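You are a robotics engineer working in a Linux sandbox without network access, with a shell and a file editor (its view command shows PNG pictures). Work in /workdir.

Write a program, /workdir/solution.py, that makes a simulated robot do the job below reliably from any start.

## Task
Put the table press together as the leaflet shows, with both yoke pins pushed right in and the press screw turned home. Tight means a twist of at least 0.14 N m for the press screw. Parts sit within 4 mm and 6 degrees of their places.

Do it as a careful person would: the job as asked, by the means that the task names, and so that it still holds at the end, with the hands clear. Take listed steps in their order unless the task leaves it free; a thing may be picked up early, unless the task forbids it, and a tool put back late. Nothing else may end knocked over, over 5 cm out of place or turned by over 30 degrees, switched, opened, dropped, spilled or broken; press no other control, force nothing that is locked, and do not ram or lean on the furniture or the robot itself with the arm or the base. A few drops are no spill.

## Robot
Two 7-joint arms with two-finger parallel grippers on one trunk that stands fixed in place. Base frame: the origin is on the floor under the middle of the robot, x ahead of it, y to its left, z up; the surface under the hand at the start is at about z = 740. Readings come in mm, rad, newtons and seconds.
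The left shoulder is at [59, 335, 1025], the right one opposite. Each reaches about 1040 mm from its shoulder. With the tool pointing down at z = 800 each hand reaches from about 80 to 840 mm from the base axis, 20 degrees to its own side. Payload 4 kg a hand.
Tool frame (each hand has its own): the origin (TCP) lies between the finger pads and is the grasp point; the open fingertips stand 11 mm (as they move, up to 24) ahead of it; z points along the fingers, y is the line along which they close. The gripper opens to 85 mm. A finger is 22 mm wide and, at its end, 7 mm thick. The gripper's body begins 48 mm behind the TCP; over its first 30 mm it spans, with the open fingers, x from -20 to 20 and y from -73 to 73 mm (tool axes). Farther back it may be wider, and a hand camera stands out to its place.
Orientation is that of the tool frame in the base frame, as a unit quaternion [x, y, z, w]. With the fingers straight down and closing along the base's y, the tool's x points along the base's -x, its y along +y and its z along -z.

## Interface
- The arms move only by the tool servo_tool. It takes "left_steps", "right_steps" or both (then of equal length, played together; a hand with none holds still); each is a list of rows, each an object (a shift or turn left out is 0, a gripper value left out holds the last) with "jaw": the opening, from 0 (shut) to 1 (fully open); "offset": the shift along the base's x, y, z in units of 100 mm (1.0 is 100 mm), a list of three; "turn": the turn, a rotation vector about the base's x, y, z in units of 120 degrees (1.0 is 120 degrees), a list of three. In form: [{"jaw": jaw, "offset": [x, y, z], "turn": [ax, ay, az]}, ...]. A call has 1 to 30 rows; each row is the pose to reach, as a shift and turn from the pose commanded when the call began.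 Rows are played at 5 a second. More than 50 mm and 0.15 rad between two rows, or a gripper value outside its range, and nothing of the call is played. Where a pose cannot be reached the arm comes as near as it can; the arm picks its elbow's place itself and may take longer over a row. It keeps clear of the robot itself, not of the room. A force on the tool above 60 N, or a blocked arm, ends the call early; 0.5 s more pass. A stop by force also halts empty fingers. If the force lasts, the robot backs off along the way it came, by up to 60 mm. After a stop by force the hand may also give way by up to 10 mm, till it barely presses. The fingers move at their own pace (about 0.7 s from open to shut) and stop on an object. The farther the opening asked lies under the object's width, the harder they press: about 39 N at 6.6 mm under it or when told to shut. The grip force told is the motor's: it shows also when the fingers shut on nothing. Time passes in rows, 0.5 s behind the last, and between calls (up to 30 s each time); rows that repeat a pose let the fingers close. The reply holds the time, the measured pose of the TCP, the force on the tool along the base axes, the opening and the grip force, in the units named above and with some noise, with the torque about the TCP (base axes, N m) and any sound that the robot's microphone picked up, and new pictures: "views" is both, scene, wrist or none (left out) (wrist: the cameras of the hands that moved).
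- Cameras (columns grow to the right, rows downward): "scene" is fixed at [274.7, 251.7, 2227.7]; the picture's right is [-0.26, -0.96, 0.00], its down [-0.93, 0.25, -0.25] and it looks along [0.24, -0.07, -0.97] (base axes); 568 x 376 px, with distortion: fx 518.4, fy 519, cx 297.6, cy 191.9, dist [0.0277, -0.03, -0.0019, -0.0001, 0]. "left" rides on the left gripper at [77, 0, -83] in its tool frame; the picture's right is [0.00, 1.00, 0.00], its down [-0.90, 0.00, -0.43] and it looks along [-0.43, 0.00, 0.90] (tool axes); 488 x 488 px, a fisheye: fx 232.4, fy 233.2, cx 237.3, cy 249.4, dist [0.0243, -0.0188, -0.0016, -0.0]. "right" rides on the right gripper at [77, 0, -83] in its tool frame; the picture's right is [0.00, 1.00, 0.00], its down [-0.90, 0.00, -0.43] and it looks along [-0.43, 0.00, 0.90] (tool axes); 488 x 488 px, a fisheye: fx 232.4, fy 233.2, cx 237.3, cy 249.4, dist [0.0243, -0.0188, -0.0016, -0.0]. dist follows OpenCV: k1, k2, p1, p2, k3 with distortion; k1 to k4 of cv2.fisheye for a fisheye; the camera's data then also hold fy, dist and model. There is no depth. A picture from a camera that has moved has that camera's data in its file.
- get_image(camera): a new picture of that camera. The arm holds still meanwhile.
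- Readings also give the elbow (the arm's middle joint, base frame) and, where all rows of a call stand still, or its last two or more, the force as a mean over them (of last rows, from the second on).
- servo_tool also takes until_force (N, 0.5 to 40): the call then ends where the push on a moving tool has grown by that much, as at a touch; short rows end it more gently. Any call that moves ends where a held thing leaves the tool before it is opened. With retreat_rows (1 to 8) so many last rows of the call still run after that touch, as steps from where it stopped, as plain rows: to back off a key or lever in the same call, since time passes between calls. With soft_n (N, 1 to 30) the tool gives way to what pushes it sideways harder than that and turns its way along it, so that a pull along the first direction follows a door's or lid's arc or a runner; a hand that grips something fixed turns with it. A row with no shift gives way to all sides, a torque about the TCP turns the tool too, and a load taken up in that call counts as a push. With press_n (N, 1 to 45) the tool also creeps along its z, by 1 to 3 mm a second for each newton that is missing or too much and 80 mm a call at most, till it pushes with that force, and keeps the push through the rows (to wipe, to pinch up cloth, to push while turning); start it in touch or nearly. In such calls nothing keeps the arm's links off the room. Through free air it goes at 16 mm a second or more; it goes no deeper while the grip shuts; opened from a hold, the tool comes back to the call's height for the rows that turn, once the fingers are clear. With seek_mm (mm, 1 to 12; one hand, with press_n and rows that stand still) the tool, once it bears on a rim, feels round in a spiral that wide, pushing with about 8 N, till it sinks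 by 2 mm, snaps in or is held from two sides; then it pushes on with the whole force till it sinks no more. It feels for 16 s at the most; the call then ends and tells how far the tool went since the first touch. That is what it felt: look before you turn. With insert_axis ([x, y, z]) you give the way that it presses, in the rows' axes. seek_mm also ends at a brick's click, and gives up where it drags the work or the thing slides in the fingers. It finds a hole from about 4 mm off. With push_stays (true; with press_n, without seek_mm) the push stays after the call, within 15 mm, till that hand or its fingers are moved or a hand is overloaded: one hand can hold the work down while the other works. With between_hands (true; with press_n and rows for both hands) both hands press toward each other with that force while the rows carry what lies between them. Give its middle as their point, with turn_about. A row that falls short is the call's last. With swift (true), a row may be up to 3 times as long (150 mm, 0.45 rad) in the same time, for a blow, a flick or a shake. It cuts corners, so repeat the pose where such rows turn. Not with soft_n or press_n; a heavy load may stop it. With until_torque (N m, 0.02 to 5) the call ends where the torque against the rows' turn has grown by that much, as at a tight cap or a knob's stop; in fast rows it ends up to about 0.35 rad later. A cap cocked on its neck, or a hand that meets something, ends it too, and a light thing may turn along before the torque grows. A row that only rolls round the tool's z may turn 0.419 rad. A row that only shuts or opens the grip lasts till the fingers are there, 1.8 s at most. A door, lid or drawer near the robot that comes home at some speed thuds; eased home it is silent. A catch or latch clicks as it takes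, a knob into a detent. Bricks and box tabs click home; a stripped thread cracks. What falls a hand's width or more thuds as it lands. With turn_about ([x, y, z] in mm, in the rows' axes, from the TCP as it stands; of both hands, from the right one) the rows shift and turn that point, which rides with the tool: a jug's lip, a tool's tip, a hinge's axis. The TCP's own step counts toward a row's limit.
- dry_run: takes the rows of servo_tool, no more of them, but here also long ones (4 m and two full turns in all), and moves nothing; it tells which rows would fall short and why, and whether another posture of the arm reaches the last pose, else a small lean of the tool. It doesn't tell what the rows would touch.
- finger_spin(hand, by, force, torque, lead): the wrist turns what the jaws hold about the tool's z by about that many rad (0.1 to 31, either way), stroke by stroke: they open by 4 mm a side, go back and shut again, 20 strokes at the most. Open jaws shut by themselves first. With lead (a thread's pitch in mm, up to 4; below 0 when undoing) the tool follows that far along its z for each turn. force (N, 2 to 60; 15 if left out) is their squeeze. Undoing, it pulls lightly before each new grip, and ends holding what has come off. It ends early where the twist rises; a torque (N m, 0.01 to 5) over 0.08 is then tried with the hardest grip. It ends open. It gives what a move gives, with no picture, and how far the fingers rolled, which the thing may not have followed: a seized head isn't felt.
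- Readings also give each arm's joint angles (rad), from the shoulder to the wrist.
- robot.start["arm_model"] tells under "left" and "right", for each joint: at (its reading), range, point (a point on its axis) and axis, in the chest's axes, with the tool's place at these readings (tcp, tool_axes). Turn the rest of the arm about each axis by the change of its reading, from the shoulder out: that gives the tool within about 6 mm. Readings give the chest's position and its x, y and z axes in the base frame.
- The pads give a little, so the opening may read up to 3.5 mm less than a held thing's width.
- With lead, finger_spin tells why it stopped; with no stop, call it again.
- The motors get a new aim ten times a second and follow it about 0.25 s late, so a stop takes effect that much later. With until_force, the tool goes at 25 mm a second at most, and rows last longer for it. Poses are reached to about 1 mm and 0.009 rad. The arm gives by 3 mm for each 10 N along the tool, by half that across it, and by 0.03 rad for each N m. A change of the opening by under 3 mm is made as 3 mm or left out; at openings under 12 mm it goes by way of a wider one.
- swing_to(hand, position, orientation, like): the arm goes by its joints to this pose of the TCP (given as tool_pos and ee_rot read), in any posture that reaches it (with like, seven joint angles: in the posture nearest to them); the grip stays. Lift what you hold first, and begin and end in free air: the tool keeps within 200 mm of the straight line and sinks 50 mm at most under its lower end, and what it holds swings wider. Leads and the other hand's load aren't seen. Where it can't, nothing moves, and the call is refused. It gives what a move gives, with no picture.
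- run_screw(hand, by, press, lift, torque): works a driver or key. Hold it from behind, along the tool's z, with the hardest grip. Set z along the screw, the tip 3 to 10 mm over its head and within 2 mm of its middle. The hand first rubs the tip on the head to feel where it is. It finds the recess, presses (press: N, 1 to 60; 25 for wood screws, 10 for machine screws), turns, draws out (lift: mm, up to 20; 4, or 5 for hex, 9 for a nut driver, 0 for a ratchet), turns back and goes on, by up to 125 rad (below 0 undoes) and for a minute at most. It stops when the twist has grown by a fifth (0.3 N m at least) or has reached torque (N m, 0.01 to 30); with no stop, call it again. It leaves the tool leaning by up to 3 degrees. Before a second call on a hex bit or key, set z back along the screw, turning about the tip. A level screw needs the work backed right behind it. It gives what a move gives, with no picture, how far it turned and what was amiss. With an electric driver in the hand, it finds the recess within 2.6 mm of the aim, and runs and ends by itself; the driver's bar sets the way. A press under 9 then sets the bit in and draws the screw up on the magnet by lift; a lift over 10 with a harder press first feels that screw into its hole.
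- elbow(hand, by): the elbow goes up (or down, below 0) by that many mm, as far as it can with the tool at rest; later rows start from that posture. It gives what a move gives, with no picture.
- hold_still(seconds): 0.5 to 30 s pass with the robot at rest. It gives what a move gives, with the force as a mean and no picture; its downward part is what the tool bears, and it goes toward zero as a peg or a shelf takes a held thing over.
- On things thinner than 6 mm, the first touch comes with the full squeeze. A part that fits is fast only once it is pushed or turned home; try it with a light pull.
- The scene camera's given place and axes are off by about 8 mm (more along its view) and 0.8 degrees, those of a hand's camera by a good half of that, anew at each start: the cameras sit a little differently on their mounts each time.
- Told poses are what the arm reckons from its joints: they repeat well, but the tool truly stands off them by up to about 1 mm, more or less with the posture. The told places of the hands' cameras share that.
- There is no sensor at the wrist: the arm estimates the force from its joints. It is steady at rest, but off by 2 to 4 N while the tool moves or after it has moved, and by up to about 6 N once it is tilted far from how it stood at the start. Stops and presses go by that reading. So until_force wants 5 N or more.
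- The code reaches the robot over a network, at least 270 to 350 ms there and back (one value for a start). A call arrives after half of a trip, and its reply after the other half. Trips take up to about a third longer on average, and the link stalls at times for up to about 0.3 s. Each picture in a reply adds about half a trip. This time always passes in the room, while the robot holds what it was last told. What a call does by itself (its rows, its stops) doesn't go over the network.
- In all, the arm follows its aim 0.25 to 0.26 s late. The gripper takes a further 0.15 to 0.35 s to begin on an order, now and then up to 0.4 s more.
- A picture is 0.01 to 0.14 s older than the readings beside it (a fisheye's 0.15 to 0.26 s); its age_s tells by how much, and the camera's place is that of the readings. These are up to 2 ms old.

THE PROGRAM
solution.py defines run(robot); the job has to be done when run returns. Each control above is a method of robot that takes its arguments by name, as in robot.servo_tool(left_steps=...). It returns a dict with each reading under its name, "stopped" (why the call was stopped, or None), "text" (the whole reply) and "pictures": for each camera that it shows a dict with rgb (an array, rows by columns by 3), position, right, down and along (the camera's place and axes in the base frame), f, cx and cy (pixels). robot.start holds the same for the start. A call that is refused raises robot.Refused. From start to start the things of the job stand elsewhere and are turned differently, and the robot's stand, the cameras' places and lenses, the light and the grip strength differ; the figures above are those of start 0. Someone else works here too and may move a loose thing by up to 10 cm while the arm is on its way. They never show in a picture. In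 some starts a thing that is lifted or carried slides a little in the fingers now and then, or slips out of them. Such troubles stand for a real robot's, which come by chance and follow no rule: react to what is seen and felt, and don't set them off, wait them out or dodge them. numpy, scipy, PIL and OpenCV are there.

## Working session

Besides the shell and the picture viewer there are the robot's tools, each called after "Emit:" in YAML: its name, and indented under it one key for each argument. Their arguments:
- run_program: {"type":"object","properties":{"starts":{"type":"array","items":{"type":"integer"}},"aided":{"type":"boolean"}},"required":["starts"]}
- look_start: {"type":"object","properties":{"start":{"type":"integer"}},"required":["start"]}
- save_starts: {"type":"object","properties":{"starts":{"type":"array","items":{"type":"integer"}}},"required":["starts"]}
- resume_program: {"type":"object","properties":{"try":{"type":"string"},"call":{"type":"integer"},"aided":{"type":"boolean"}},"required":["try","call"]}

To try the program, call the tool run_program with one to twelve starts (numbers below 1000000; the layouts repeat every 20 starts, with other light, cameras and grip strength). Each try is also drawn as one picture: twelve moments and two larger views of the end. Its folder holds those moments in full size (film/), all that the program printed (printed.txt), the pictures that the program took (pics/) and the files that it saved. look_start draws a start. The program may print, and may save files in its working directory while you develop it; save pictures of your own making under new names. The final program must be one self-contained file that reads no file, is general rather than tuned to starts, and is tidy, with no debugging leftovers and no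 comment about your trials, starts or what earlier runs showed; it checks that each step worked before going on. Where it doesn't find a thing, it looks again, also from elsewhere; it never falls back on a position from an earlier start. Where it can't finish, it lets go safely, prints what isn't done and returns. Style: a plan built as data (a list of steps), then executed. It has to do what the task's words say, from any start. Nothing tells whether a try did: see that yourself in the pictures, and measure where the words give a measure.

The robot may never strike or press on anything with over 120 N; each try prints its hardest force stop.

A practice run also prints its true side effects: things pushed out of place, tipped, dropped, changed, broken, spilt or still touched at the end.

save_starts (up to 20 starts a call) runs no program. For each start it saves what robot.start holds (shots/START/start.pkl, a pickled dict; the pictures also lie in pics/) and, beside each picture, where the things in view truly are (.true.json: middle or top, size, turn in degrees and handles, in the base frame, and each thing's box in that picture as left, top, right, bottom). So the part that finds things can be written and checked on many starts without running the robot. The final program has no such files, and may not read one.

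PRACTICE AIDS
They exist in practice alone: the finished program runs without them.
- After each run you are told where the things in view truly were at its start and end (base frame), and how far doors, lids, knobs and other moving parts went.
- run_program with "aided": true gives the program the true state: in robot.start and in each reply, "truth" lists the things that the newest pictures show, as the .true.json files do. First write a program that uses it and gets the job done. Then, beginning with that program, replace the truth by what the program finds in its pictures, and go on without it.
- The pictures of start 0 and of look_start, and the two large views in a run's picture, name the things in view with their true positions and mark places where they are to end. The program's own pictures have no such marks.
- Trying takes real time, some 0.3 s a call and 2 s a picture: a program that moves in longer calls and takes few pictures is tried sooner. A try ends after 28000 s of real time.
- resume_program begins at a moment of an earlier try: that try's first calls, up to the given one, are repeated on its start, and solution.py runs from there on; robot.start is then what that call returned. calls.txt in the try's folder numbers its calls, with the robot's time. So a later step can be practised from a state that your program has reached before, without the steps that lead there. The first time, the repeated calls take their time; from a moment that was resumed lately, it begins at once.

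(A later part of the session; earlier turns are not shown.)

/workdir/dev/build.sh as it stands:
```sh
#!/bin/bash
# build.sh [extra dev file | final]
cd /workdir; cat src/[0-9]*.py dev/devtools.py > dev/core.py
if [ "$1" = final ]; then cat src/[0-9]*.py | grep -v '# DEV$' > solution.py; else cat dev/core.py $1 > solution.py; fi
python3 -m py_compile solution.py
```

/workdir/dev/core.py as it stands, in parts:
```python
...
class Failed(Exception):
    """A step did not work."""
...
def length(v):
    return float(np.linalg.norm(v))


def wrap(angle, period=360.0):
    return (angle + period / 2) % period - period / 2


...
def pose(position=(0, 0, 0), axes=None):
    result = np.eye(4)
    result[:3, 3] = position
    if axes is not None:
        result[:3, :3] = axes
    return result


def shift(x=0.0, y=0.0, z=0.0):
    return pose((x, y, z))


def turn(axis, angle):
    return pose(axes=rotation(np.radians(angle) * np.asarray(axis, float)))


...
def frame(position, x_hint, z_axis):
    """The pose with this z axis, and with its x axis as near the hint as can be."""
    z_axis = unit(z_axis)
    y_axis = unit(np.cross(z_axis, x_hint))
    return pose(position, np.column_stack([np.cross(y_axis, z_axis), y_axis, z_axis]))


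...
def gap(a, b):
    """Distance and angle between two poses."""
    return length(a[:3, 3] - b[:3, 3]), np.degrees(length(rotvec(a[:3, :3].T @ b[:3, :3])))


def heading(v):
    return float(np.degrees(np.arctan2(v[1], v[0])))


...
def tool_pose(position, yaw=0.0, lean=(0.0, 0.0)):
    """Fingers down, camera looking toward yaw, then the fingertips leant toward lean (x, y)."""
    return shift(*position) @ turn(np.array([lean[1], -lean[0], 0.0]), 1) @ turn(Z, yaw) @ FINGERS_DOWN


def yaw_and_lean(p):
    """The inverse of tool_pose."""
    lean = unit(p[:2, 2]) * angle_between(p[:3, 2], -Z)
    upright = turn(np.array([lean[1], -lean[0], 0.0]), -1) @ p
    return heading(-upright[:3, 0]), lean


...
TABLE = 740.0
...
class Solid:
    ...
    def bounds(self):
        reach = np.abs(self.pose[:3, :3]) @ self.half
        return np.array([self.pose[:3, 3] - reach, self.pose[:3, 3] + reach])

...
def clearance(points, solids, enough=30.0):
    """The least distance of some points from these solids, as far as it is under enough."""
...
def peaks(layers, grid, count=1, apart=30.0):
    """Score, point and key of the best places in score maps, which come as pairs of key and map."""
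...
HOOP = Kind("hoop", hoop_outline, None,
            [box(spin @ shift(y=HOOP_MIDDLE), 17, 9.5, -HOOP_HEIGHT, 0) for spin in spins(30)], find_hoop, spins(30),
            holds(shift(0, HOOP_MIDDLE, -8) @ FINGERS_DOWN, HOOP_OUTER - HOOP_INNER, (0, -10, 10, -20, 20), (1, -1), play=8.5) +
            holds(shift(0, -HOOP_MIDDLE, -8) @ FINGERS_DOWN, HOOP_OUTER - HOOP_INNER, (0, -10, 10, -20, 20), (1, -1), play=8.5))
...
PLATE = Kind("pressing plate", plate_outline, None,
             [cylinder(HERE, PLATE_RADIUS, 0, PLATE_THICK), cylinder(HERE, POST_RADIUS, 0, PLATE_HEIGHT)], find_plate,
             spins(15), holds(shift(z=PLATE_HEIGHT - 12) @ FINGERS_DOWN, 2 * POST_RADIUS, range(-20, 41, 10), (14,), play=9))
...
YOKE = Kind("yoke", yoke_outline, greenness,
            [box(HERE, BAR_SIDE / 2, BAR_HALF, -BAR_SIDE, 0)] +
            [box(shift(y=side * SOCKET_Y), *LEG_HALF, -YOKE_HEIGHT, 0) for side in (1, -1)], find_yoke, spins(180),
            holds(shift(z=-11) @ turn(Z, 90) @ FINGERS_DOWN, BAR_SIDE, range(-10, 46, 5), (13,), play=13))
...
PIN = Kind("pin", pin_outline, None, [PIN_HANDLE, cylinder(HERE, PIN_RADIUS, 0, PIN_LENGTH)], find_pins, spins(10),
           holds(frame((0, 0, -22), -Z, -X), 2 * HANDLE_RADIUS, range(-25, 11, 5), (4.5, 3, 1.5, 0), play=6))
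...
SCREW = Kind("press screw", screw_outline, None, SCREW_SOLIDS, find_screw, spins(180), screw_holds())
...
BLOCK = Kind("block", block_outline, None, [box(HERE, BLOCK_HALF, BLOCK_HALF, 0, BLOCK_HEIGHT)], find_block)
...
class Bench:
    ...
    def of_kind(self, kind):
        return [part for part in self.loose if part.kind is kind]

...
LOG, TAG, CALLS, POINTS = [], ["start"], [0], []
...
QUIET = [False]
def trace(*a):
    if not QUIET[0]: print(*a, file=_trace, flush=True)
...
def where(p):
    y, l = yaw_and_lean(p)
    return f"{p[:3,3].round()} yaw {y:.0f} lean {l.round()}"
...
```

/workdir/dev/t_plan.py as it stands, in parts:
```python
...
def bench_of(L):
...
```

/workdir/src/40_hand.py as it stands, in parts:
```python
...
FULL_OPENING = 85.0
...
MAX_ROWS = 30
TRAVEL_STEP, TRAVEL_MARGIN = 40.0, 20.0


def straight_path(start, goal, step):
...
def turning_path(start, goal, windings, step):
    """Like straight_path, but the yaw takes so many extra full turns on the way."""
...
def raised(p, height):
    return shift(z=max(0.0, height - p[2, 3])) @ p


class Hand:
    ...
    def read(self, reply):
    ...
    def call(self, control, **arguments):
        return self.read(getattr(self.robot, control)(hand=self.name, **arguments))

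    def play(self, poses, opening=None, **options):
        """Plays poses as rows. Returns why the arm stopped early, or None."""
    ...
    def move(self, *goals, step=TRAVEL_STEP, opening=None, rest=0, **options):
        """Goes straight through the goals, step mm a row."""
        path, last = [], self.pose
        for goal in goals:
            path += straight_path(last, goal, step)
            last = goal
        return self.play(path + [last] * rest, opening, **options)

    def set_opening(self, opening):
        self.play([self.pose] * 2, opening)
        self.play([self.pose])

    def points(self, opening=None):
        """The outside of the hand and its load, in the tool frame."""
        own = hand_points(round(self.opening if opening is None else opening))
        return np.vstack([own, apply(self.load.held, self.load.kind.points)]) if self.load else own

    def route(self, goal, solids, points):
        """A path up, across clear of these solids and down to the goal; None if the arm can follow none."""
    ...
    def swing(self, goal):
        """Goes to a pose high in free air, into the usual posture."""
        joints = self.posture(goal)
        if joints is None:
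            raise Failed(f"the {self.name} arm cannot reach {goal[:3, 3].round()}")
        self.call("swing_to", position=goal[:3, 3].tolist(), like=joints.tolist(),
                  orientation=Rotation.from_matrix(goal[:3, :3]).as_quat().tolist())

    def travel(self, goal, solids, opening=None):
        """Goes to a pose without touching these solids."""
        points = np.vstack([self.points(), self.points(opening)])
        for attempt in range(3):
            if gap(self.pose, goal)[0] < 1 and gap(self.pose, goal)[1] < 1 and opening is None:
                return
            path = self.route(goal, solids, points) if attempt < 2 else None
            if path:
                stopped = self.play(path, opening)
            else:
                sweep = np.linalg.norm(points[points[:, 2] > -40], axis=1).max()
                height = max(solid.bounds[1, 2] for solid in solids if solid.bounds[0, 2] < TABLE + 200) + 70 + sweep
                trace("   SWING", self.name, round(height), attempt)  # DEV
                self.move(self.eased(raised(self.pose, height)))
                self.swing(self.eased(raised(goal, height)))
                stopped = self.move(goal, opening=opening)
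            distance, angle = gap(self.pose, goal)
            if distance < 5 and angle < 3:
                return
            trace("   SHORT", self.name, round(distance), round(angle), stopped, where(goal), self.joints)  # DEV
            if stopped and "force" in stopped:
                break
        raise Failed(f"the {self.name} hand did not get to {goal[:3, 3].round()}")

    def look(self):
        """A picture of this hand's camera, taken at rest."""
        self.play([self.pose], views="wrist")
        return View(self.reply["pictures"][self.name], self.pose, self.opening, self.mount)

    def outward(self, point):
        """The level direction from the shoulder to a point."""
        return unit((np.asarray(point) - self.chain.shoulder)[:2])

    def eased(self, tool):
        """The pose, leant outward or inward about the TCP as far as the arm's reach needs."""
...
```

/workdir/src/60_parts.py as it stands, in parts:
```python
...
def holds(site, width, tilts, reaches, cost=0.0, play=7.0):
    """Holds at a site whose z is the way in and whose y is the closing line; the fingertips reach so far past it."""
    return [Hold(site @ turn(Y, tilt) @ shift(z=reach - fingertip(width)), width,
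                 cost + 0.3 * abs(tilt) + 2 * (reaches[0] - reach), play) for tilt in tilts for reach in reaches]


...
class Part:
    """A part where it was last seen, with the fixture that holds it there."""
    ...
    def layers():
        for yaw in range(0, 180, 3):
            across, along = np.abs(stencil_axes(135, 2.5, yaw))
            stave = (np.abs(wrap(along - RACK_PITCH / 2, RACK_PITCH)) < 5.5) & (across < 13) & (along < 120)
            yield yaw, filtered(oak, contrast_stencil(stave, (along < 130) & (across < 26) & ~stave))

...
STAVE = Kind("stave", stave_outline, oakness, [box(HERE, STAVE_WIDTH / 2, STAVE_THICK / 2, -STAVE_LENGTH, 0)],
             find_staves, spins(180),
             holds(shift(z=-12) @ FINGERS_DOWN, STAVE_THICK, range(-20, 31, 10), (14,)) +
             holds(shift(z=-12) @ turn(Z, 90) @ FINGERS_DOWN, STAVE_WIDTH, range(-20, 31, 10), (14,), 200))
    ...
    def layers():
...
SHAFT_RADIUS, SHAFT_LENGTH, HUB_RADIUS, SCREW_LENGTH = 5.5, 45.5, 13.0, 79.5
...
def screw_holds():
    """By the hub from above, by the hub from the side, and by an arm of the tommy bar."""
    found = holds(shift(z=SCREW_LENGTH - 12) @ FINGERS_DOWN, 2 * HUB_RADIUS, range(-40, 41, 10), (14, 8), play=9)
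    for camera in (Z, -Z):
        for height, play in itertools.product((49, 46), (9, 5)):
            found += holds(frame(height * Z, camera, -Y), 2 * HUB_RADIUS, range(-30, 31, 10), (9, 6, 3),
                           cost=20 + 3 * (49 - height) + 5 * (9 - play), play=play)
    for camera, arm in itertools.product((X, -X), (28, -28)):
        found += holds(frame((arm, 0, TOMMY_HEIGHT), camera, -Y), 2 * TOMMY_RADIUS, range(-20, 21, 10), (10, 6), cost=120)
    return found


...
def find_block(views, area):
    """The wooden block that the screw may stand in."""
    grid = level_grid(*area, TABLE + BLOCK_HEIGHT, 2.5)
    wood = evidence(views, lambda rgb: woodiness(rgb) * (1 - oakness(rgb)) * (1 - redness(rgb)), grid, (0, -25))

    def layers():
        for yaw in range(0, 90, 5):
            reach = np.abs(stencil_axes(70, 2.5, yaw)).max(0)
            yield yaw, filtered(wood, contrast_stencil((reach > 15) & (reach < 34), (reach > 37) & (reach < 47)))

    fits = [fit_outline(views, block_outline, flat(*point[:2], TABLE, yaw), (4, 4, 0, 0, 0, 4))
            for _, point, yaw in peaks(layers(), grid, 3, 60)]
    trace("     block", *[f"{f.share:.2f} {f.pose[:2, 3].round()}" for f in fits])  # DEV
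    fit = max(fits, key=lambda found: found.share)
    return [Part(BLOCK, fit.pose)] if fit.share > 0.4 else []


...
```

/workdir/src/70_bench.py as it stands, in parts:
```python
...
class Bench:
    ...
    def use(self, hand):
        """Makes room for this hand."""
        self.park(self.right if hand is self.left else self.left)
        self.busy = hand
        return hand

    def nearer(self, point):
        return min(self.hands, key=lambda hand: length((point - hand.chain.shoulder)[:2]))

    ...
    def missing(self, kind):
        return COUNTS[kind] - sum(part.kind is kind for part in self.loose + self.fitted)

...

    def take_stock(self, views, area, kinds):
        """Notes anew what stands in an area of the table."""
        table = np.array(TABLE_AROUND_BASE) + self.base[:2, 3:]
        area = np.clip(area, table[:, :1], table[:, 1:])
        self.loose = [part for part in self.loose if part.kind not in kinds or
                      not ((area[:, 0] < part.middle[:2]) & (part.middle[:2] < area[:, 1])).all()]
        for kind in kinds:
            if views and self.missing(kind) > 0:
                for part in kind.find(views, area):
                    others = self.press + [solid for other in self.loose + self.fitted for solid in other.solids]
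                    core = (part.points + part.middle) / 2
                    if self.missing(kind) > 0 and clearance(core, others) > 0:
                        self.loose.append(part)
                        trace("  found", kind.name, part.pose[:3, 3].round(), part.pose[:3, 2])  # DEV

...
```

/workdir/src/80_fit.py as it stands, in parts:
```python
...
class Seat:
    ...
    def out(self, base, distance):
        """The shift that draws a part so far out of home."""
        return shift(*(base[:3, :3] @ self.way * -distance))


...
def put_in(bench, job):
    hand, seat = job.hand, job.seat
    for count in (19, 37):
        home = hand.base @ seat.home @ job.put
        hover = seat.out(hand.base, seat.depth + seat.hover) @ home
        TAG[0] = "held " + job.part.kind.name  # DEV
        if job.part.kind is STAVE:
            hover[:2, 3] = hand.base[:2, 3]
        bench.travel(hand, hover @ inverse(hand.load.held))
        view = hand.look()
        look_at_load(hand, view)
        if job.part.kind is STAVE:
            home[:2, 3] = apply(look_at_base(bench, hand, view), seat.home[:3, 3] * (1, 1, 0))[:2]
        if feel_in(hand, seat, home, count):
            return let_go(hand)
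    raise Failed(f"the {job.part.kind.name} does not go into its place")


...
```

```bash
cd /workdir && ls /tmp/bench*.pkl | wc -l && cat > /tmp/ls.py <<'E'
import sys; sys.path.insert(0,'/workdir/dev')
from t_plan import *
QUIET[0]=True
for L in range(20):
    if L==13: continue
    B=bench_of(L)
    s=B.of_kind(SCREW); b=B.of_kind(BLOCK); p=B.of_kind(PIN); pl=B.of_kind(PLATE); h=B.of_kind(HOOP); y=B.of_kind(YOKE)
    f=lambda ps:[tuple(int(v) for v in q.pose[:2,3].round()) for q in ps]
    print(L,'base',B.base[:2,3].round(),'screw',[(q.pose[:3,3].round(), 'U' if q.pose[2,2]>.9 else round(heading(q.pose[:3,2]))) for q in s],'block',f(b),'pins',[(*f([q])[0],round(heading(q.pose[:3,2]))) for q in p],'plate',f(pl),'hoop',f(h),'yoke',f(y))
E
OMP_NUM_THREADS=1 python3 /tmp/ls.py 2>&1 | sed 's/array//g'
```

```text
19
0 base [591. 120.] screw [(([ 540., -425.,  740.]), 'U')] block [(809, -119)] pins [(558, -227, -5), (562, -184, -5)] plate [(742, 600)] hoop [(533, 543)] yoke [(603, -348)]
1 base [490. 171.] screw [(([780., 537., 743.]), 'U')] block [(594, -154)] pins [(428, -137, 3), (425, -180, 4)] plate [(643, 536)] hoop [(444, 614)] yoke [(543, -282)]
2 base [441.  71.] screw [(([ 652., -209.,  738.]), 'U')] block [(535, -249)] pins [(402, -270, 2), (333, 469, 105)] plate [(611, 474)] hoop [(384, 471)] yoke [(533, -363)]
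3 base [591. 169.] screw [(([832., -18., 746.]), -139)] block [(694, -150)] pins [(545, -126, 1), (546, -171, 0)] plate [(762, 650)] hoop [(562, 550)] yoke [(641, -259)]
4 base [489. 220.] screw [(([710.,  11., 746.]), -70)] block [(600, -100)] pins [(464, -87, 6), (470, -131, 7)] plate [(606, 541)] hoop [(406, 617)] yoke [(516, -238)]
5 base [488.  70.] screw [(([ 591., -250.,  744.]), 'U')] block [(494, 271)] pins [(399, -238, -10), (392, -279, -4)] plate [(626, 77)] hoop [(552, 439)] yoke [(539, -383)]
6 base [489. 220.] screw [(([748.,  54., 746.]), -94)] block [(594, -100)] pins [(454, -134, -19), (470, -93, -19)] plate [(662, 258)] hoop [(442, 673)] yoke [(530, -255)]
7 base [589. 169.] screw [(([802., -26., 745.]), 133)] block [(699, -151)] pins [(516, -190, -28), (536, -151, -29)] plate [(764, 564)] hoop [(574, 553)] yoke [(657, -291)]
8 base [540.  21.] screw [(([ 855., -167.,  746.]), 171)] block [(513, -389)] pins [(450, -300, -22), (467, -259, -21)] plate [(652, 478)] hoop [(443, 447)] yoke []
9 base [440.  71.] screw [(([ 725., -235.,  746.]), 125)] block [(537, -249)] pins [(372, -232, -26), (350, -270, -26)] plate [(644, 460)] hoop [(388, 538)] yoke [(465, -392)]
10 base [440. 119.] screw [(([ 724., -155.,  745.]), 98)] block [(535, -201)] pins [(346, -169, 10), (353, -212, 11)] plate [(613, 539)] hoop [(420, 544)] yoke [(456, -335)]
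11 base [490. 169.] screw [(([800.,  51., 745.]), -142)] block [(461, -31)] pins [(471, -162, -11), (482, -119, -11)] plate [(622, 536)] hoop [(436, 550)] yoke [(567, -285)]
12 base [590.  72.] screw [(([ 829., -142.,  745.]), -35)] block [(694, -248)] pins [(559, -230, -8), (551, -273, -6)] plate [(724, 480)] hoop [(505, 542)] yoke [(597, -397)]
14 base [590.  70.] screw [(([ 746., -106.,  745.]), 50)] block [(694, -249)] pins [(572, -274, 1), (571, -230, 2)] plate [(732, 439)] hoop [(531, 495)] yoke [(612, -373)]
15 base [541. 120.] screw [(([ 826., -179.,  746.]), 129)] block [(645, -200)] pins [(529, -213, 29), (504, -174, 33)] plate [(715, 115)] hoop [(641, 581)] yoke [(618, -349)]
16 base [490. 120.] screw [(([ 741., -214.,  745.]), -104)] block [(674, -209)] pins [(433, -222, -18), (447, -180, -18)] plate [(625, 451)] hoop [(452, 581)] yoke [(518, -329)]
17 base [440.  70.] screw [(([ 500., -243.,  745.]), -99)] block [(566, -273)] pins [(415, -268, -11), (424, -226, -11)] plate [(578, 475)] hoop [(398, 476)] yoke [(530, -401)]
18 base [439. 121.] screw [(([705., -80., 745.]), 124)] block [(535, -199)] pins [(401, -245, -23), (418, -204, -23)] plate [(576, 159)] hoop [(464, 568)] yoke [(445, -357)]
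19 base [490. 169.] screw [(([ 626., -134.,  745.]), -86)] block [(559, -163)] pins [(440, -165, -10), (448, -121, -8)] plate [(566, 486)] hoop [(410, 520)] yoke [(491, -295)]
```

```bash
cd /workdir && python3 - <<'E'
import re
def sub(p,a,b,n=1):
    s=open(p).read(); assert s.count(a)>=1,(p,a); open(p,'w').write(s.replace(a,b) if n==0 else s.replace(a,b,n))
# A: look from above the slot itself
sub('src/80_fit.py',"""        if job.part.kind is STAVE:
            hover[:2, 3] = hand.base[:2, 3]
""","")
# finder: fixtures exclude false finds, the block does not exclude the screw
sub('src/70_bench.py',"""                    others = self.press + [solid for other in self.loose + self.fitted for solid in other.solids]
                    core = (part.points + part.middle) / 2
                    if self.missing(kind) > 0 and clearance(core, others) > 0:
""","""                    if self.missing(kind) > 0 and self.has_room_for(part):
""")
sub('src/70_bench.py',"""    def take_stock(self""","""    def has_room_for(self, part):
        \"\"\"Whether a part can be where it seems to be, given all else that is known.\"\"\"
        others = [other for other in self.loose + self.fitted if {part.kind, other.kind} != {SCREW, BLOCK}]
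        solids = self.press + [solid for other in others for solid in other.solids]
        if not part.fixture:
            solids += self.fixtures + [solid for other in others for solid in other.fixture]
        return clearance((part.points + part.middle) / 2, solids) > 0

    def take_stock(self""")
sub('src/60_parts.py',"""    fit = max(fits, key=lambda found: found.share)
    return [Part(BLOCK, fit.pose)] if fit.share > 0.4 else []
""","""    return [Part(BLOCK, fit.pose) for fit in sorted(fits, key=lambda found: -found.share) if fit.share > 0.35]
""")
sub('src/60_parts.py',"peaks(layers(), grid, 3, 60)]","peaks(layers(), grid, 6, 60)]")
sub('src/60_parts.py',"""        for height, play in itertools.product((49, 46), (9, 5)):
            found += holds(frame(height * Z, camera, -Y), 2 * HUB_RADIUS, range(-30, 31, 10), (9, 6, 3),
                           cost=20 + 3 * (49 - height) + 5 * (9 - play), play=play)
""","""        for roll, height, play in itertools.product((0, -20, 20), (49, 46), (9, 5)):
            found += holds(turn(Z, roll) @ frame(height * Z, camera, -Y), 2 * HUB_RADIUS, range(-30, 31, 10), (9, 6, 3),
                           cost=20 + abs(roll) + 3 * (49 - height) + 5 * (9 - play), play=play)
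""")
# swing only serves to change posture, at a place within easy reach
sub('src/40_hand.py',"""        for attempt in range(3):
            if gap(self.pose, goal)[0] < 1 and gap(self.pose, goal)[1] < 1 and opening is None:
                return
            path = self.route(goal, solids, points) if attempt < 2 else None
            if path:
                stopped = self.play(path, opening)
            else:
                sweep = np.linalg.norm(points[points[:, 2] > -40], axis=1).max()
                height = max(solid.bounds[1, 2] for solid in solids if solid.bounds[0, 2] < TABLE + 200) + 70 + sweep
                trace("   SWING", self.name, round(height), attempt)  # DEV
                self.move(self.eased(raised(self.pose, height)))
                self.swing(self.eased(raised(goal, height)))
                stopped = self.move(goal, opening=opening)
            distance, angle = gap(self.pose, goal)
""","""        for attempt in range(3):
            if gap(self.pose, goal)[0] < 1 and gap(self.pose, goal)[1] < 1 and opening is None:
                return
            path = self.route(goal, solids, points) if attempt != 1 else None
            if not path:
                self.unwind(goal, points)
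                path = self.route(goal, solids, points)
            stopped = self.play(path, opening) if path else "no way"
            distance, angle = gap(self.pose, goal)
""")
sub('src/40_hand.py',"""    def travel(self, goal""","""    def unwind(self, goal, points):
        \"\"\"Swings, high up and near the shoulder, into a posture from which the goal is easy to reach.\"\"\"
        height = SWING_FLOOR + np.linalg.norm(points[points[:, 2] > -40], axis=1).max()

        def drawn_in(p):
            away = length((p[:3, 3] - self.chain.shoulder)[:2])
            return self.eased(shift(*(min(0.0, 480 - away) * self.outward(p[:3, 3]))) @ raised(p, height))

        trace("   SWING", self.name, round(height), where(self.pose), "to", where(goal))  # DEV
        self.move(self.eased(raised(self.pose, height - 60)), drawn_in(self.pose))
        self.swing(drawn_in(goal))

    def travel(self, goal""")
sub('src/40_hand.py',"TRAVEL_STEP, TRAVEL_MARGIN = 40.0, 20.0\n","TRAVEL_STEP, TRAVEL_MARGIN = 40.0, 20.0\nSWING_FLOOR = TABLE + 320.0     # over all that stands on the table, with room for a swing to sink\n")
E
cat > src/85_screw.py <<'E'


# ---------------------------------------------------------------- turning the screw

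NUT_TOP = TABLE + 207.0
THREAD_LENGTH = 9.0
TIGHT = 0.22                    # N m, well over what is asked for


def twist(hand):
    hand.call("hold_still", seconds=1.0)
    return hand.moment[2]


def tighten(hand):
    """Turns on by little steps while the twist keeps low, and lets go. Returns the twist that the screw bore."""
    slack = twist(hand)
    for _ in range(3):
        hand.move(hand.pose @ turn(Z, 3.0))
    borne = twist(hand)
    hand.set_opening(FULL_OPENING)
    free = twist(hand)
    trace(f"    tighten {slack:.2f} {borne:.2f} open {free:.2f}")  # DEV
    return borne - free


def turn_home(bench):
    """Turns the screw by its hub, half a turn at a time, till it is tight on the nut."""
    screw = bench.fitted[-1]
    hand = bench.use(bench.nearer(screw.middle))
    top = np.array([*hand.base[:2, 3], NUT_TOP + SCREW_LENGTH - SHAFT_LENGTH + 4])
    first = heading(hand.outward(top)) + hand.side * 150 + 90
    bar = heading(screw.pose[:3, 0])
    TAG[0] = "turn"  # DEV
    bench.travel(hand, tool_pose(top + 55 * Z, first + wrap(bar - first, 180)), FULL_OPENING)
    hand.look()  # DEV
    hand.move(shift(z=-55) @ hand.pose, step=12, until_force=10)
    for stroke in range(30):
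        spin = first + wrap(bar - first, 180) - yaw_and_lean(hand.pose)[0]
        spin = wrap(spin - 90) + 90
        hand.play(turning_path(hand.pose, tool_pose(top, yaw_and_lean(hand.pose)[0] + spin), round((spin - wrap(spin)) / 360), TRAVEL_STEP))
        hand.look()  # DEV
        hand.set_opening(0)
        hand.call("hold_still", seconds=0.5)
        if abs(hand.opening - 2 * HUB_RADIUS) > 3:
            trace("  grip", hand.opening)  # DEV
            hand.set_opening(FULL_OPENING)
            bar += 60
            continue
        stopped = hand.play([hand.pose @ turn(Z, angle) for angle in range(12, 181, 12)], press_n=4, until_torque=0.25)
        trace(f"  stroke {stroke} {hand.opening} {where(hand.pose)} now {hand.moment[2]:.2f}", hand.force, hand.joints[6], str(stopped)[:60])  # DEV
        if stopped and tighten(hand) > TIGHT:
            hand.move(shift(z=55) @ hand.pose, step=15)
            hand.look()  # DEV
            return
        bar = yaw_and_lean(hand.pose)[0]
        hand.set_opening(FULL_OPENING)
    raise Failed("the screw does not come tight")
E
cat > /tmp/x.py <<'E'
SKIP=("stave","pressing plate","pin")
def EXTRA(bench):
    hand=bench.busy
    hand.move(shift(z=-55)@hand.pose,step=12,until_force=10)
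    hand.set_opening(0); free=twist(hand); out=[]
    trace("grip",hand.opening,hand.reply[hand.name+"_grasp_force"])
    start=hand.pose
    for k in range(1,45):
        st=hand.move(hand.pose@turn(Z,2.5))
        m=twist(hand)-free
        out.append(f"{gap(start,hand.pose)[1]:.0f}:{m:.2f}/{hand.opening:.0f}")
        if m>3: break
    trace(" ".join(out))
    hand.look(); hand.set_opening(85); trace("open",twist(hand)-free)
    hand.move(shift(z=55)@hand.pose,step=15)
E
rm -f /tmp/bench*.pkl; dev/build.sh /tmp/x.py; export OMP_NUM_THREADS=1; (python3 dev/t_plan.py 0 1 2 3 4 5 6 7 9 > /tmp/o1 2>&1 & python3 dev/t_plan.py 10 11 12 14 15 16 17 18 19 > /tmp/o2 2>&1; wait); cat /tmp/o1 /tmp/o2 | cut -c1-330
```

```text
0 t10 missing {} l203 l0 l0 l0 l0 l0 l0 l0 l0 r0 r0 r0 | hoop l c0 0/0 a0/0 1s | plate l c3 10/10 a0/0 0s | yoke r c4 15/15 a0/0 0s | pin l c9 0/20 a0/1 2s | pin l c12 10/31 a0/23 1s | screw r c6 20/20 a0/0 0s
1 t12 missing {} r0 r0 r0 r0 l0 l0 l0 l0 l0 l0 l0 l0 | hoop l c0 0/0 a0/0 1s | plate l c0 0/0 a0/0 0s | yoke r c2 5/5 a0/0 0s | pin l c9 0/30 a0/0 2s | pin l c9 0/30 a0/31 1s | screw r c3 10/10 a0/0 0s
2 t13 missing {} r0 r0 r0 r0 r0 r0 l0 l0 l0 l0 l0 l0 | hoop l c0 0/0 a0/0 1s | plate l c0 0/0 a0/0 0s | yoke r c0 0/0 a0/0 0s | pin l c3 0/20 a0/13 2s | pin l c0 0/40 a0/0 1s | screw r c0 0/0 a0/0 0s
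3 t9 missing {} r3 r3 l0 l0 l0 l0 l0 l0 l0 l0 l0 l0 | hoop l c0 0/0 a0/0 1s | plate l c6 20/20 a0/0 0s | yoke r c6 20/20 a0/0 0s | pin l c9 0/20 a0/31 2s | pin l c9 0/30 a0/5 1s | screw r c38 21/60 a0/0 0s
4 t12 missing {} r0 r0 l0 l0 l0 l0 l0 l0 l0 l0 l0 l0 | hoop l c0 0/0 a0/0 1s | plate l c0 0/0 a0/0 0s | yoke r c4 15/15 a0/0 0s | pin l c9 0/20 a0/37 2s | pin l c9 0/40 a0/3 1s | screw r c61 17/90 a0/0 1s
5 t12 missing {} r0 r0 r0 r0 r0 r0 l0 l0 l0 l0 l0 l0 | hoop l c0 0/0 a0/0 1s | plate l c0 0/0 a0/0 1s | yoke r c0 0/0 a0/0 0s | pin l c9 0/30 a0/0 2s | pin l c9 0/30 a0/16 1s | screw r c0 0/0 a0/0 0s
6 t12 missing {} l0 l0 l0 l0 l0 l0 l0 l0 l0 l0 l0 l0 | hoop l c0 0/0 a0/0 1s | plate l c0 0/0 a0/0 1s | yoke r c4 15/15 a0/0 0s | pin r c9 0/30 a0/0 2s | pin l c9 0/20 a3/37 1s | screw l c61 19/90 a0/0 1s
7 t9 missing {} r3 r3 l0 l0 l0 l0 l0 l0 l0 l0 l0 l0 | hoop l c0 0/0 a0/0 1s | plate l c3 10/10 a0/0 0s | yoke r c6 20/20 a0/0 0s | pin r c9 0/30 a0/0 2s | pin l c9 0/30 a14/31 1s | screw l c38 21/60 a0/0 0s
9 t12 missing {} r0 r0 r0 r0 r0 r0 l0 l0 l0 l0 l0 l0 | hoop l c0 0/0 a0/0 1s | plate l c0 0/0 a0/0 0s | yoke r c0 1/0 a0/0 0s | pin r c12 14/22 a0/0 2s | pin l c9 0/20 a0/0 1s | screw r c32 1/80 a0/0 2s
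10 t13 missing {} r0 r0 r0 r0 r0 r0 l0 l0 l0 l0 l0 l0 | hoop l c0 0/0 a0/0 1s | plate l c0 0/0 a0/0 1s | yoke r c0 0/0 a0/0 0s | pin l c9 0/30 a0/22 2s | pin l c9 0/30 a0/0 1s | screw r c29 9/90 a0/0 1s
11 t12 missing {} r0 r0 r0 r0 r0 r0 l0 l0 l0 l0 l0 l0 | hoop l c0 0/0 a0/0 1s | plate l c0 0/0 a0/0 0s | yoke r c2 5/5 a0/0 0s | pin r c9 0/30 a0/0 2s | pin l c9 0/20 a0/30 1s | screw r c38 21/60 a0/0 0s
12 t9 missing {} r0 r0 r0 r0 r0 l0 l0 l0 l0 l0 l0 l0 | hoop l c0 0/0 a0/0 1s | plate l c0 0/0 a0/0 0s | yoke r c2 5/5 a0/0 0s | pin l c10 11/21 a0/0 2s | pin l c14 15/33 a0/16 1s 
   NOJOB press screw
14 t9 missing {} l203 l203 l0 l0 l0 l0 l0 r0 r0 r0 r0 r0 | hoop l c0 0/0 a0/0 1s | plate l c0 0/0 a0/0 0s | yoke r c2 5/5 a0/0 0s | pin r c9 0/30 a30/6 1s | pin l c6 10/30 a0/20 1s | screw r c61 16/90 a0/0 1s
15 t12 missing {} r0 r0 r0 r0 r0 r0 l0 l0 l0 l0 l0 l0 | hoop l c0 0/0 a0/0 1s | plate l c0 0/0 a0/0 1s | yoke r c2 5/5 a0/0 0s | pin l c14 15/33 a0/21 2s | pin l c9 0/20 a0/0 1s | screw r c64 20/80 a0/0 0s
16 t12 missing {} r0 r0 r0 r0 r0 r0 l0 l0 l0 l0 l0 l0 | hoop l c0 0/0 a0/0 1s | plate l c0 0/0 a0/0 1s | yoke r c0 0/0 a0/0 0s | pin r c9 0/30 a0/0 2s | pin l c9 0/20 a0/23 1s | screw r c61 12/70 a0/0 0s
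17 t11 missing {} r0 r0 r0 r0 r0 r0 r0 l0 l0 l0 l0 l0 | hoop l c0 0/0 a0/0 1s | plate l c0 0/0 a0/0 0s | yoke r c0 0/0 a0/0 0s | pin r c12 14/22 a6/0 2s | pin l c9 0/20 a0/0 1s | screw r c55 1/80 a0/0 1s
18 t12 missing {} r0 r0 r0 r0 r0 r0 l0 l0 l0 l0 l0 l0 | hoop l c0 0/0 a0/0 1s | plate l c0 0/0 a0/0 1s | yoke r c0 0/0 a0/0 0s | pin r c9 0/30 a0/0 2s | pin l c9 0/40 a1/23 1s | screw r c32 3/80 a0/0 1s
19 t12 missing {} r0 r0 r0 r0 r0 r0 l0 l0 l0 l0 l0 l0 | hoop l c0 0/0 a0/0 1s | plate l c0 0/0 a0/0 0s | yoke r c2 5/5 a0/0 0s | pin r c9 0/30 a0/0 2s | pin l c9 0/20 a0/30 1s | screw r c29 10/80 a0/0 1s
```

Emit:
run_program:
  starts: [47,49,50,54]

```text
start 47: the program ran to its end; ended at 504 s after 211 calls; force stops 0; side effects: press yoke on the floor; picture: runs/019_start47/film.png
truly, at the start (base frame, mm): oak stave middle [506.0, 386.0, 796.0], turned -94.0 degrees; oak stave middle [548.0, 383.0, 796.0], turned -94.0 degrees; oak stave middle [589.0, 381.0, 796.0], turned -94.0 degrees; oak stave middle [631.0, 378.0, 796.0], turned -94.0 degrees; oak stave middle [673.0, 375.0, 796.0], turned -94.0 degrees; oak stave middle [715.0, 372.0, 796.0], turned -94.0 degrees; oak stave middle [469.0, -51.0, 796.0], turned -91.0 degrees; oak stave middle [511.0, -52.0, 796.0], turned -91.0 degrees; oak stave middle [553.0, -53.0, 796.0], turned -91.0 degrees; oak stave middle [595.0, -54.0, 796.0], turned -91.0 degrees; oak stave middle [637.0, -55.0, 796.0], turned -91.0 degrees; oak stave middle [679.0, -56.0, 796.0], turned -91.0 degrees; yoke pin middle [535.0, -148.0, 758.0], turned -117.0 degrees; yoke pin middle [515.0, -187.0, 758.0], turned -117.0 degrees; top hoop middle [573.0, 554.0, 749.0], turned 122.0 degrees; pressing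 plate middle [762.0, 563.0, 787.0], turned -104.0 degrees
truly, at the end (base frame, mm): oak stave middle [506.0, 386.0, 796.0], turned -94.0 degrees; oak stave middle [548.0, 383.0, 796.0], turned -94.0 degrees; oak stave middle [589.0, 381.0, 796.0], turned -94.0 degrees; oak stave middle [631.0, 378.0, 796.0], turned -94.0 degrees; oak stave middle [673.0, 375.0, 796.0], turned -94.0 degrees; oak stave middle [715.0, 372.0, 796.0], turned -94.0 degrees; oak stave middle [469.0, -51.0, 796.0], turned -91.0 degrees; oak stave middle [511.0, -52.0, 796.0], turned -91.0 degrees; oak stave middle [553.0, -53.0, 796.0], turned -91.0 degrees; oak stave middle [595.0, -54.0, 796.0], turned -91.0 degrees; oak stave middle [637.0, -55.0, 796.0], turned -91.0 degrees; oak stave middle [679.0, -56.0, 796.0], turned -91.0 degrees; yoke pin middle [535.0, -148.0, 758.0], turned -117.0 degrees; yoke pin middle [515.0, -187.0, 758.0], turned -117.0 degrees; top hoop middle [573.0, 554.0, 749.0], turned 122.0 degrees; pressing plate middle [762.0, 563.0, 787.0], turned -104.0 degrees
stand the yoke in its sockets: the yoke slipped out of the right hand
stand the yoke in its sockets: no yoke is to be seen
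stand the yoke in its sockets: no yoke is to be seen
stand the yoke in its sockets: no yoke is to be seen
stand the yoke in its sockets: no yoke is to be seen
not done: stand the yoke in its sockets; put the press screw into the nut; turn the press screw home; extra

start 49: the program ran to its end; ended at 252 s after 111 calls; force stops 0; side effects: none; picture: runs/019_start49/film.png
truly, at the start (base frame, mm): oak stave middle [372.0, 270.0, 796.0], turned -77.0 degrees; oak stave middle [413.0, 279.0, 796.0], turned -77.0 degrees; oak stave middle [454.0, 288.0, 796.0], turned -77.0 degrees; oak stave middle [495.0, 297.0, 796.0], turned -77.0 degrees; oak stave middle [536.0, 306.0, 796.0], turned -77.0 degrees; oak stave middle [577.0, 315.0, 796.0], turned -77.0 degrees; oak stave middle [350.0, -126.0, 796.0], turned -88.0 degrees; oak stave middle [392.0, -125.0, 796.0], turned -88.0 degrees; oak stave middle [434.0, -123.0, 796.0], turned -88.0 degrees; oak stave middle [476.0, -121.0, 796.0], turned -88.0 degrees; oak stave middle [518.0, -120.0, 796.0], turned -88.0 degrees; oak stave middle [560.0, -118.0, 796.0], turned -88.0 degrees; yoke pin middle [366.0, -228.0, 758.0], turned -115.0 degrees; yoke pin middle [348.0, -268.0, 758.0], turned -115.0 degrees; top hoop middle [386.0, 538.0, 749.0], turned 33.0 degrees; pressing plate middle [643.0, 460.0, 787.0], turned 47.0 degrees
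truly, at the end (base frame, mm): oak stave middle [372.0, 270.0, 796.0], turned -77.0 degrees; oak stave middle [413.0, 279.0, 796.0], turned -77.0 degrees; oak stave middle [454.0, 288.0, 796.0], turned -77.0 degrees; oak stave middle [495.0, 297.0, 796.0], turned -77.0 degrees; oak stave middle [536.0, 306.0, 796.0], turned -77.0 degrees; oak stave middle [577.0, 315.0, 796.0], turned -77.0 degrees; oak stave middle [350.0, -126.0, 796.0], turned -88.0 degrees; oak stave middle [392.0, -125.0, 796.0], turned -88.0 degrees; oak stave middle [434.0, -123.0, 796.0], turned -88.0 degrees; oak stave middle [476.0, -121.0, 796.0], turned -88.0 degrees; oak stave middle [518.0, -120.0, 796.0], turned -88.0 degrees; oak stave middle [560.0, -118.0, 796.0], turned -88.0 degrees; yoke pin middle [366.0, -228.0, 758.0], turned -115.0 degrees; yoke pin middle [348.0, -268.0, 758.0], turned -115.0 degrees; top hoop middle [386.0, 538.0, 749.0], turned 33.0 degrees; pressing plate middle [643.0, 460.0, 787.0], turned 47.0 degrees
stand the yoke in its sockets: the right arm cannot reach [ 391.   17. 1278.]
stand the yoke in its sockets: the right arm cannot reach [ 391.   18. 1278.]
stand the yoke in its sockets: the right arm cannot reach [ 391.   18. 1278.]
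stand the yoke in its sockets: the right arm cannot reach [ 391.   18. 1278.]
stand the yoke in its sockets: the yoke is not where it was
not done: stand the yoke in its sockets; put the press screw into the nut; turn the press screw home; extra

start 50: the program ran to its end; ended at 252 s after 110 calls; force stops 0; side effects: none; picture: runs/019_start50/film.png
truly, at the start (base frame, mm): oak stave middle [439.0, 388.0, 796.0], turned -119.0 degrees; oak stave middle [476.0, 367.0, 796.0], turned -119.0 degrees; oak stave middle [513.0, 347.0, 796.0], turned -119.0 degrees; oak stave middle [549.0, 327.0, 796.0], turned -119.0 degrees; oak stave middle [586.0, 306.0, 796.0], turned -119.0 degrees; oak stave middle [623.0, 286.0, 796.0], turned -119.0 degrees; oak stave middle [409.0, -96.0, 796.0], turned -87.0 degrees; oak stave middle [451.0, -94.0, 796.0], turned -87.0 degrees; oak stave middle [493.0, -92.0, 796.0], turned -87.0 degrees; oak stave middle [535.0, -89.0, 796.0], turned -87.0 degrees; oak stave middle [577.0, -87.0, 796.0], turned -87.0 degrees; oak stave middle [619.0, -85.0, 796.0], turned -87.0 degrees; yoke pin middle [340.0, -170.0, 758.0], turned -81.0 degrees; yoke pin middle [347.0, -213.0, 758.0], turned -81.0 degrees; top hoop middle [418.0, 545.0, 749.0], turned 19.0 degrees; pressing plate middle [611.0, 540.0, 787.0], turned -171.0 degrees
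truly, at the end (base frame, mm): oak stave middle [439.0, 388.0, 796.0], turned -119.0 degrees; oak stave middle [476.0, 367.0, 796.0], turned -119.0 degrees; oak stave middle [513.0, 347.0, 796.0], turned -119.0 degrees; oak stave middle [549.0, 327.0, 796.0], turned -119.0 degrees; oak stave middle [586.0, 306.0, 796.0], turned -119.0 degrees; oak stave middle [623.0, 286.0, 796.0], turned -119.0 degrees; oak stave middle [409.0, -96.0, 796.0], turned -87.0 degrees; oak stave middle [451.0, -94.0, 796.0], turned -87.0 degrees; oak stave middle [493.0, -92.0, 796.0], turned -87.0 degrees; oak stave middle [535.0, -89.0, 796.0], turned -87.0 degrees; oak stave middle [577.0, -87.0, 796.0], turned -87.0 degrees; oak stave middle [619.0, -85.0, 796.0], turned -87.0 degrees; yoke pin middle [340.0, -170.0, 758.0], turned -81.0 degrees; yoke pin middle [347.0, -213.0, 758.0], turned -81.0 degrees; top hoop middle [418.0, 545.0, 749.0], turned 19.0 degrees; pressing plate middle [611.0, 540.0, 787.0], turned -171.0 degrees
stand the yoke in its sockets: the right arm cannot reach [ 370.   37. 1277.]
stand the yoke in its sockets: the right arm cannot reach [ 370.   37. 1278.]
stand the yoke in its sockets: the yoke is not where it was
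stand the yoke in its sockets: the right arm cannot reach [ 370.   37. 1278.]
stand the yoke in its sockets: the right arm cannot reach [ 370.   37. 1278.]
not done: stand the yoke in its sockets; put the press screw into the nut; turn the press screw home; extra

start 54: the program ran to its end; ended at 2175 s after 1295 calls; force stops 0; side effects: none; picture: runs/019_start54/film.png
truly, at the start (base frame, mm): oak stave middle [594.0, 258.0, 796.0], turned -88.0 degrees; oak stave middle [636.0, 260.0, 796.0], turned -88.0 degrees; oak stave middle [678.0, 261.0, 796.0], turned -88.0 degrees; oak stave middle [719.0, 263.0, 796.0], turned -88.0 degrees; oak stave middle [761.0, 265.0, 796.0], turned -88.0 degrees; oak stave middle [803.0, 267.0, 796.0], turned -88.0 degrees; oak stave middle [467.0, -164.0, 796.0], turned -86.0 degrees; oak stave middle [509.0, -161.0, 796.0], turned -86.0 degrees; oak stave middle [551.0, -158.0, 796.0], turned -86.0 degrees; oak stave middle [593.0, -155.0, 796.0], turned -86.0 degrees; oak stave middle [635.0, -152.0, 796.0], turned -86.0 degrees; oak stave middle [677.0, -149.0, 796.0], turned -86.0 degrees; yoke pin middle [567.0, -231.0, 758.0], turned -89.0 degrees; yoke pin middle [568.0, -275.0, 758.0], turned -89.0 degrees; top hoop middle [531.0, 496.0, 749.0], turned 155.0 degrees; pressing plate middle [733.0, 437.0, 787.0], turned 75.0 degrees
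truly, at the end (base frame, mm): oak stave middle [594.0, 258.0, 796.0], turned -88.0 degrees; oak stave middle [636.0, 260.0, 796.0], turned -88.0 degrees; oak stave middle [678.0, 261.0, 796.0], turned -88.0 degrees; oak stave middle [719.0, 263.0, 796.0], turned -88.0 degrees; oak stave middle [761.0, 265.0, 796.0], turned -88.0 degrees; oak stave middle [803.0, 267.0, 796.0], turned -88.0 degrees; oak stave middle [467.0, -164.0, 796.0], turned -86.0 degrees; oak stave middle [509.0, -161.0, 796.0], turned -86.0 degrees; oak stave middle [551.0, -158.0, 796.0], turned -86.0 degrees; oak stave middle [593.0, -155.0, 796.0], turned -86.0 degrees; oak stave middle [635.0, -152.0, 796.0], turned -86.0 degrees; oak stave middle [677.0, -149.0, 796.0], turned -86.0 degrees; yoke pin middle [567.0, -231.0, 758.0], turned -89.0 degrees; yoke pin middle [568.0, -275.0, 758.0], turned -89.0 degrees; top hoop middle [531.0, 496.0, 749.0], turned 155.0 degrees; pressing plate middle [733.0, 437.0, 787.0], turned 75.0 degrees
put the press screw into the nut: it found no way there; nothing moved
put the press screw into the nut: the press screw does not go into its place
put the press screw into the nut: the press screw does not go into its place
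put the press screw into the nut: the press screw does not go into its place
turn the press screw home: the screw does not come tight
the press is assembled
```

```bash
cd /workdir && for s in 47 49; do echo == $s; grep -v "found stave" runs/019_start$s/trace.txt | cut -c1-200 | awk '/stand the yoke/{f=1} f' | head -14; done; grep -n "" runs/019_start47/calls.txt | sed -n 38,52p | cut -c1-250
```

```text
== 47
STEP stand the yoke in its sockets 109 call 40
JOB yoke right 1 cost 48 w 22.0 take [ 655. -290.  921.] yaw -178 lean [20.  1.] put [591. 167. 947.] yaw -90 lean [ 0. 20.]
  pre #17 0.97 92 [ 0.1 -0.7  0. ] [0.  0.  0.3]
  at [-0.08  0.37  0.24] [ 0.3 -0.6  1.5]
   STOP servo_tool stopped in row 4 (right hand): the held thing left the tool; the commanded pose is now the measured one
TROUBLE stand the yoke in its sockets the yoke slipped out of the right hand
STEP stand the yoke in its sockets 128 call 48
   SOUND heard: thud, thud, thud, thud
TROUBLE stand the yoke in its sockets no yoke is to be seen
STEP stand the yoke in its sockets 219 call 88
TROUBLE stand the yoke in its sockets no yoke is to be seen
STEP stand the yoke in its sockets 309 call 128
   SWING right 1122 [ 330. -440. 1101.] yaw -45 lean [0. 0.] to [ 551.    1. 1033.] yaw -90 lean [ 0. -0.]
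TROUBLE stand the yoke in its sockets no yoke is to be seen
== 49
STEP stand the yoke in its sockets 112 call 40
JOB yoke right 1 cost 22 w 22.0 take [ 463. -389.  923.] yaw 171 lean [-0.  0.] put [441.  70. 947.] yaw -91 lean [-0. -0.]
  pre #17 0.91 109 [-2.2 -1.3  0. ] [-0.  -0.  -0.6]
  at [-0.35 -0.01 -0.34] [ 2.7 -2.   0.4]
   SWING right 1278 [ 464. -392.  956.] yaw 170 lean [0. 0.] to [ 441.   70. 1004.] yaw -91 lean [-0. -0.]
TROUBLE stand the yoke in its sockets the right arm cannot reach [ 391.   17. 1278.]
  peck 0 [0. 0.] 8.0 then 23.9/24.0 [ 0.3 -0.1 -1.8] [-0.23 -0.03  0.1 ]
STEP stand the yoke in its sockets 145 call 56
JOB yoke right 1 cost 22 w 22.0 take [ 464. -392.  923.] yaw 170 lean [-0.  0.] put [441.  70. 947.] yaw -91 lean [-0. -0.]
  pre #18 0.85 102 [-5.2 -0.3  0. ] [-0.  -0.  -0.4]
  at [ 0.3  -0.42  0.45] [ 1.7 -1.9  1.3]
   SWING right 1278 [ 463. -398.  956.] yaw 169 lean [-0.  0.] to [ 441.   71. 1004.] yaw -91 lean [-0. -0.]
TROUBLE stand the yoke in its sockets the right arm cannot reach [ 391.   18. 1278.]
  peck 0 [0. 0.] 7.6 then 23.9/24.0 [ 1.8 -2.3 -2.7] [-0.06 -0.56  0.11]
38:38 104.2 s servo_tool
39:39 107.1 s servo_tool
40:40 108.9 s servo_tool
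41:41 112.7 s servo_tool
42:42 117.8 s servo_tool
43:43 118.8 s servo_tool
44:44 122.0 s servo_tool
45:45 123.6 s servo_tool
46:46 124.7 s servo_tool
47:47 126.2 s servo_tool
48:48 127.9 s servo_tool
49:49 133.1 s servo_tool
50:50 135.7 s servo_tool
51:51 136.7 s servo_tool
52:52 139.1 s servo_tool
```

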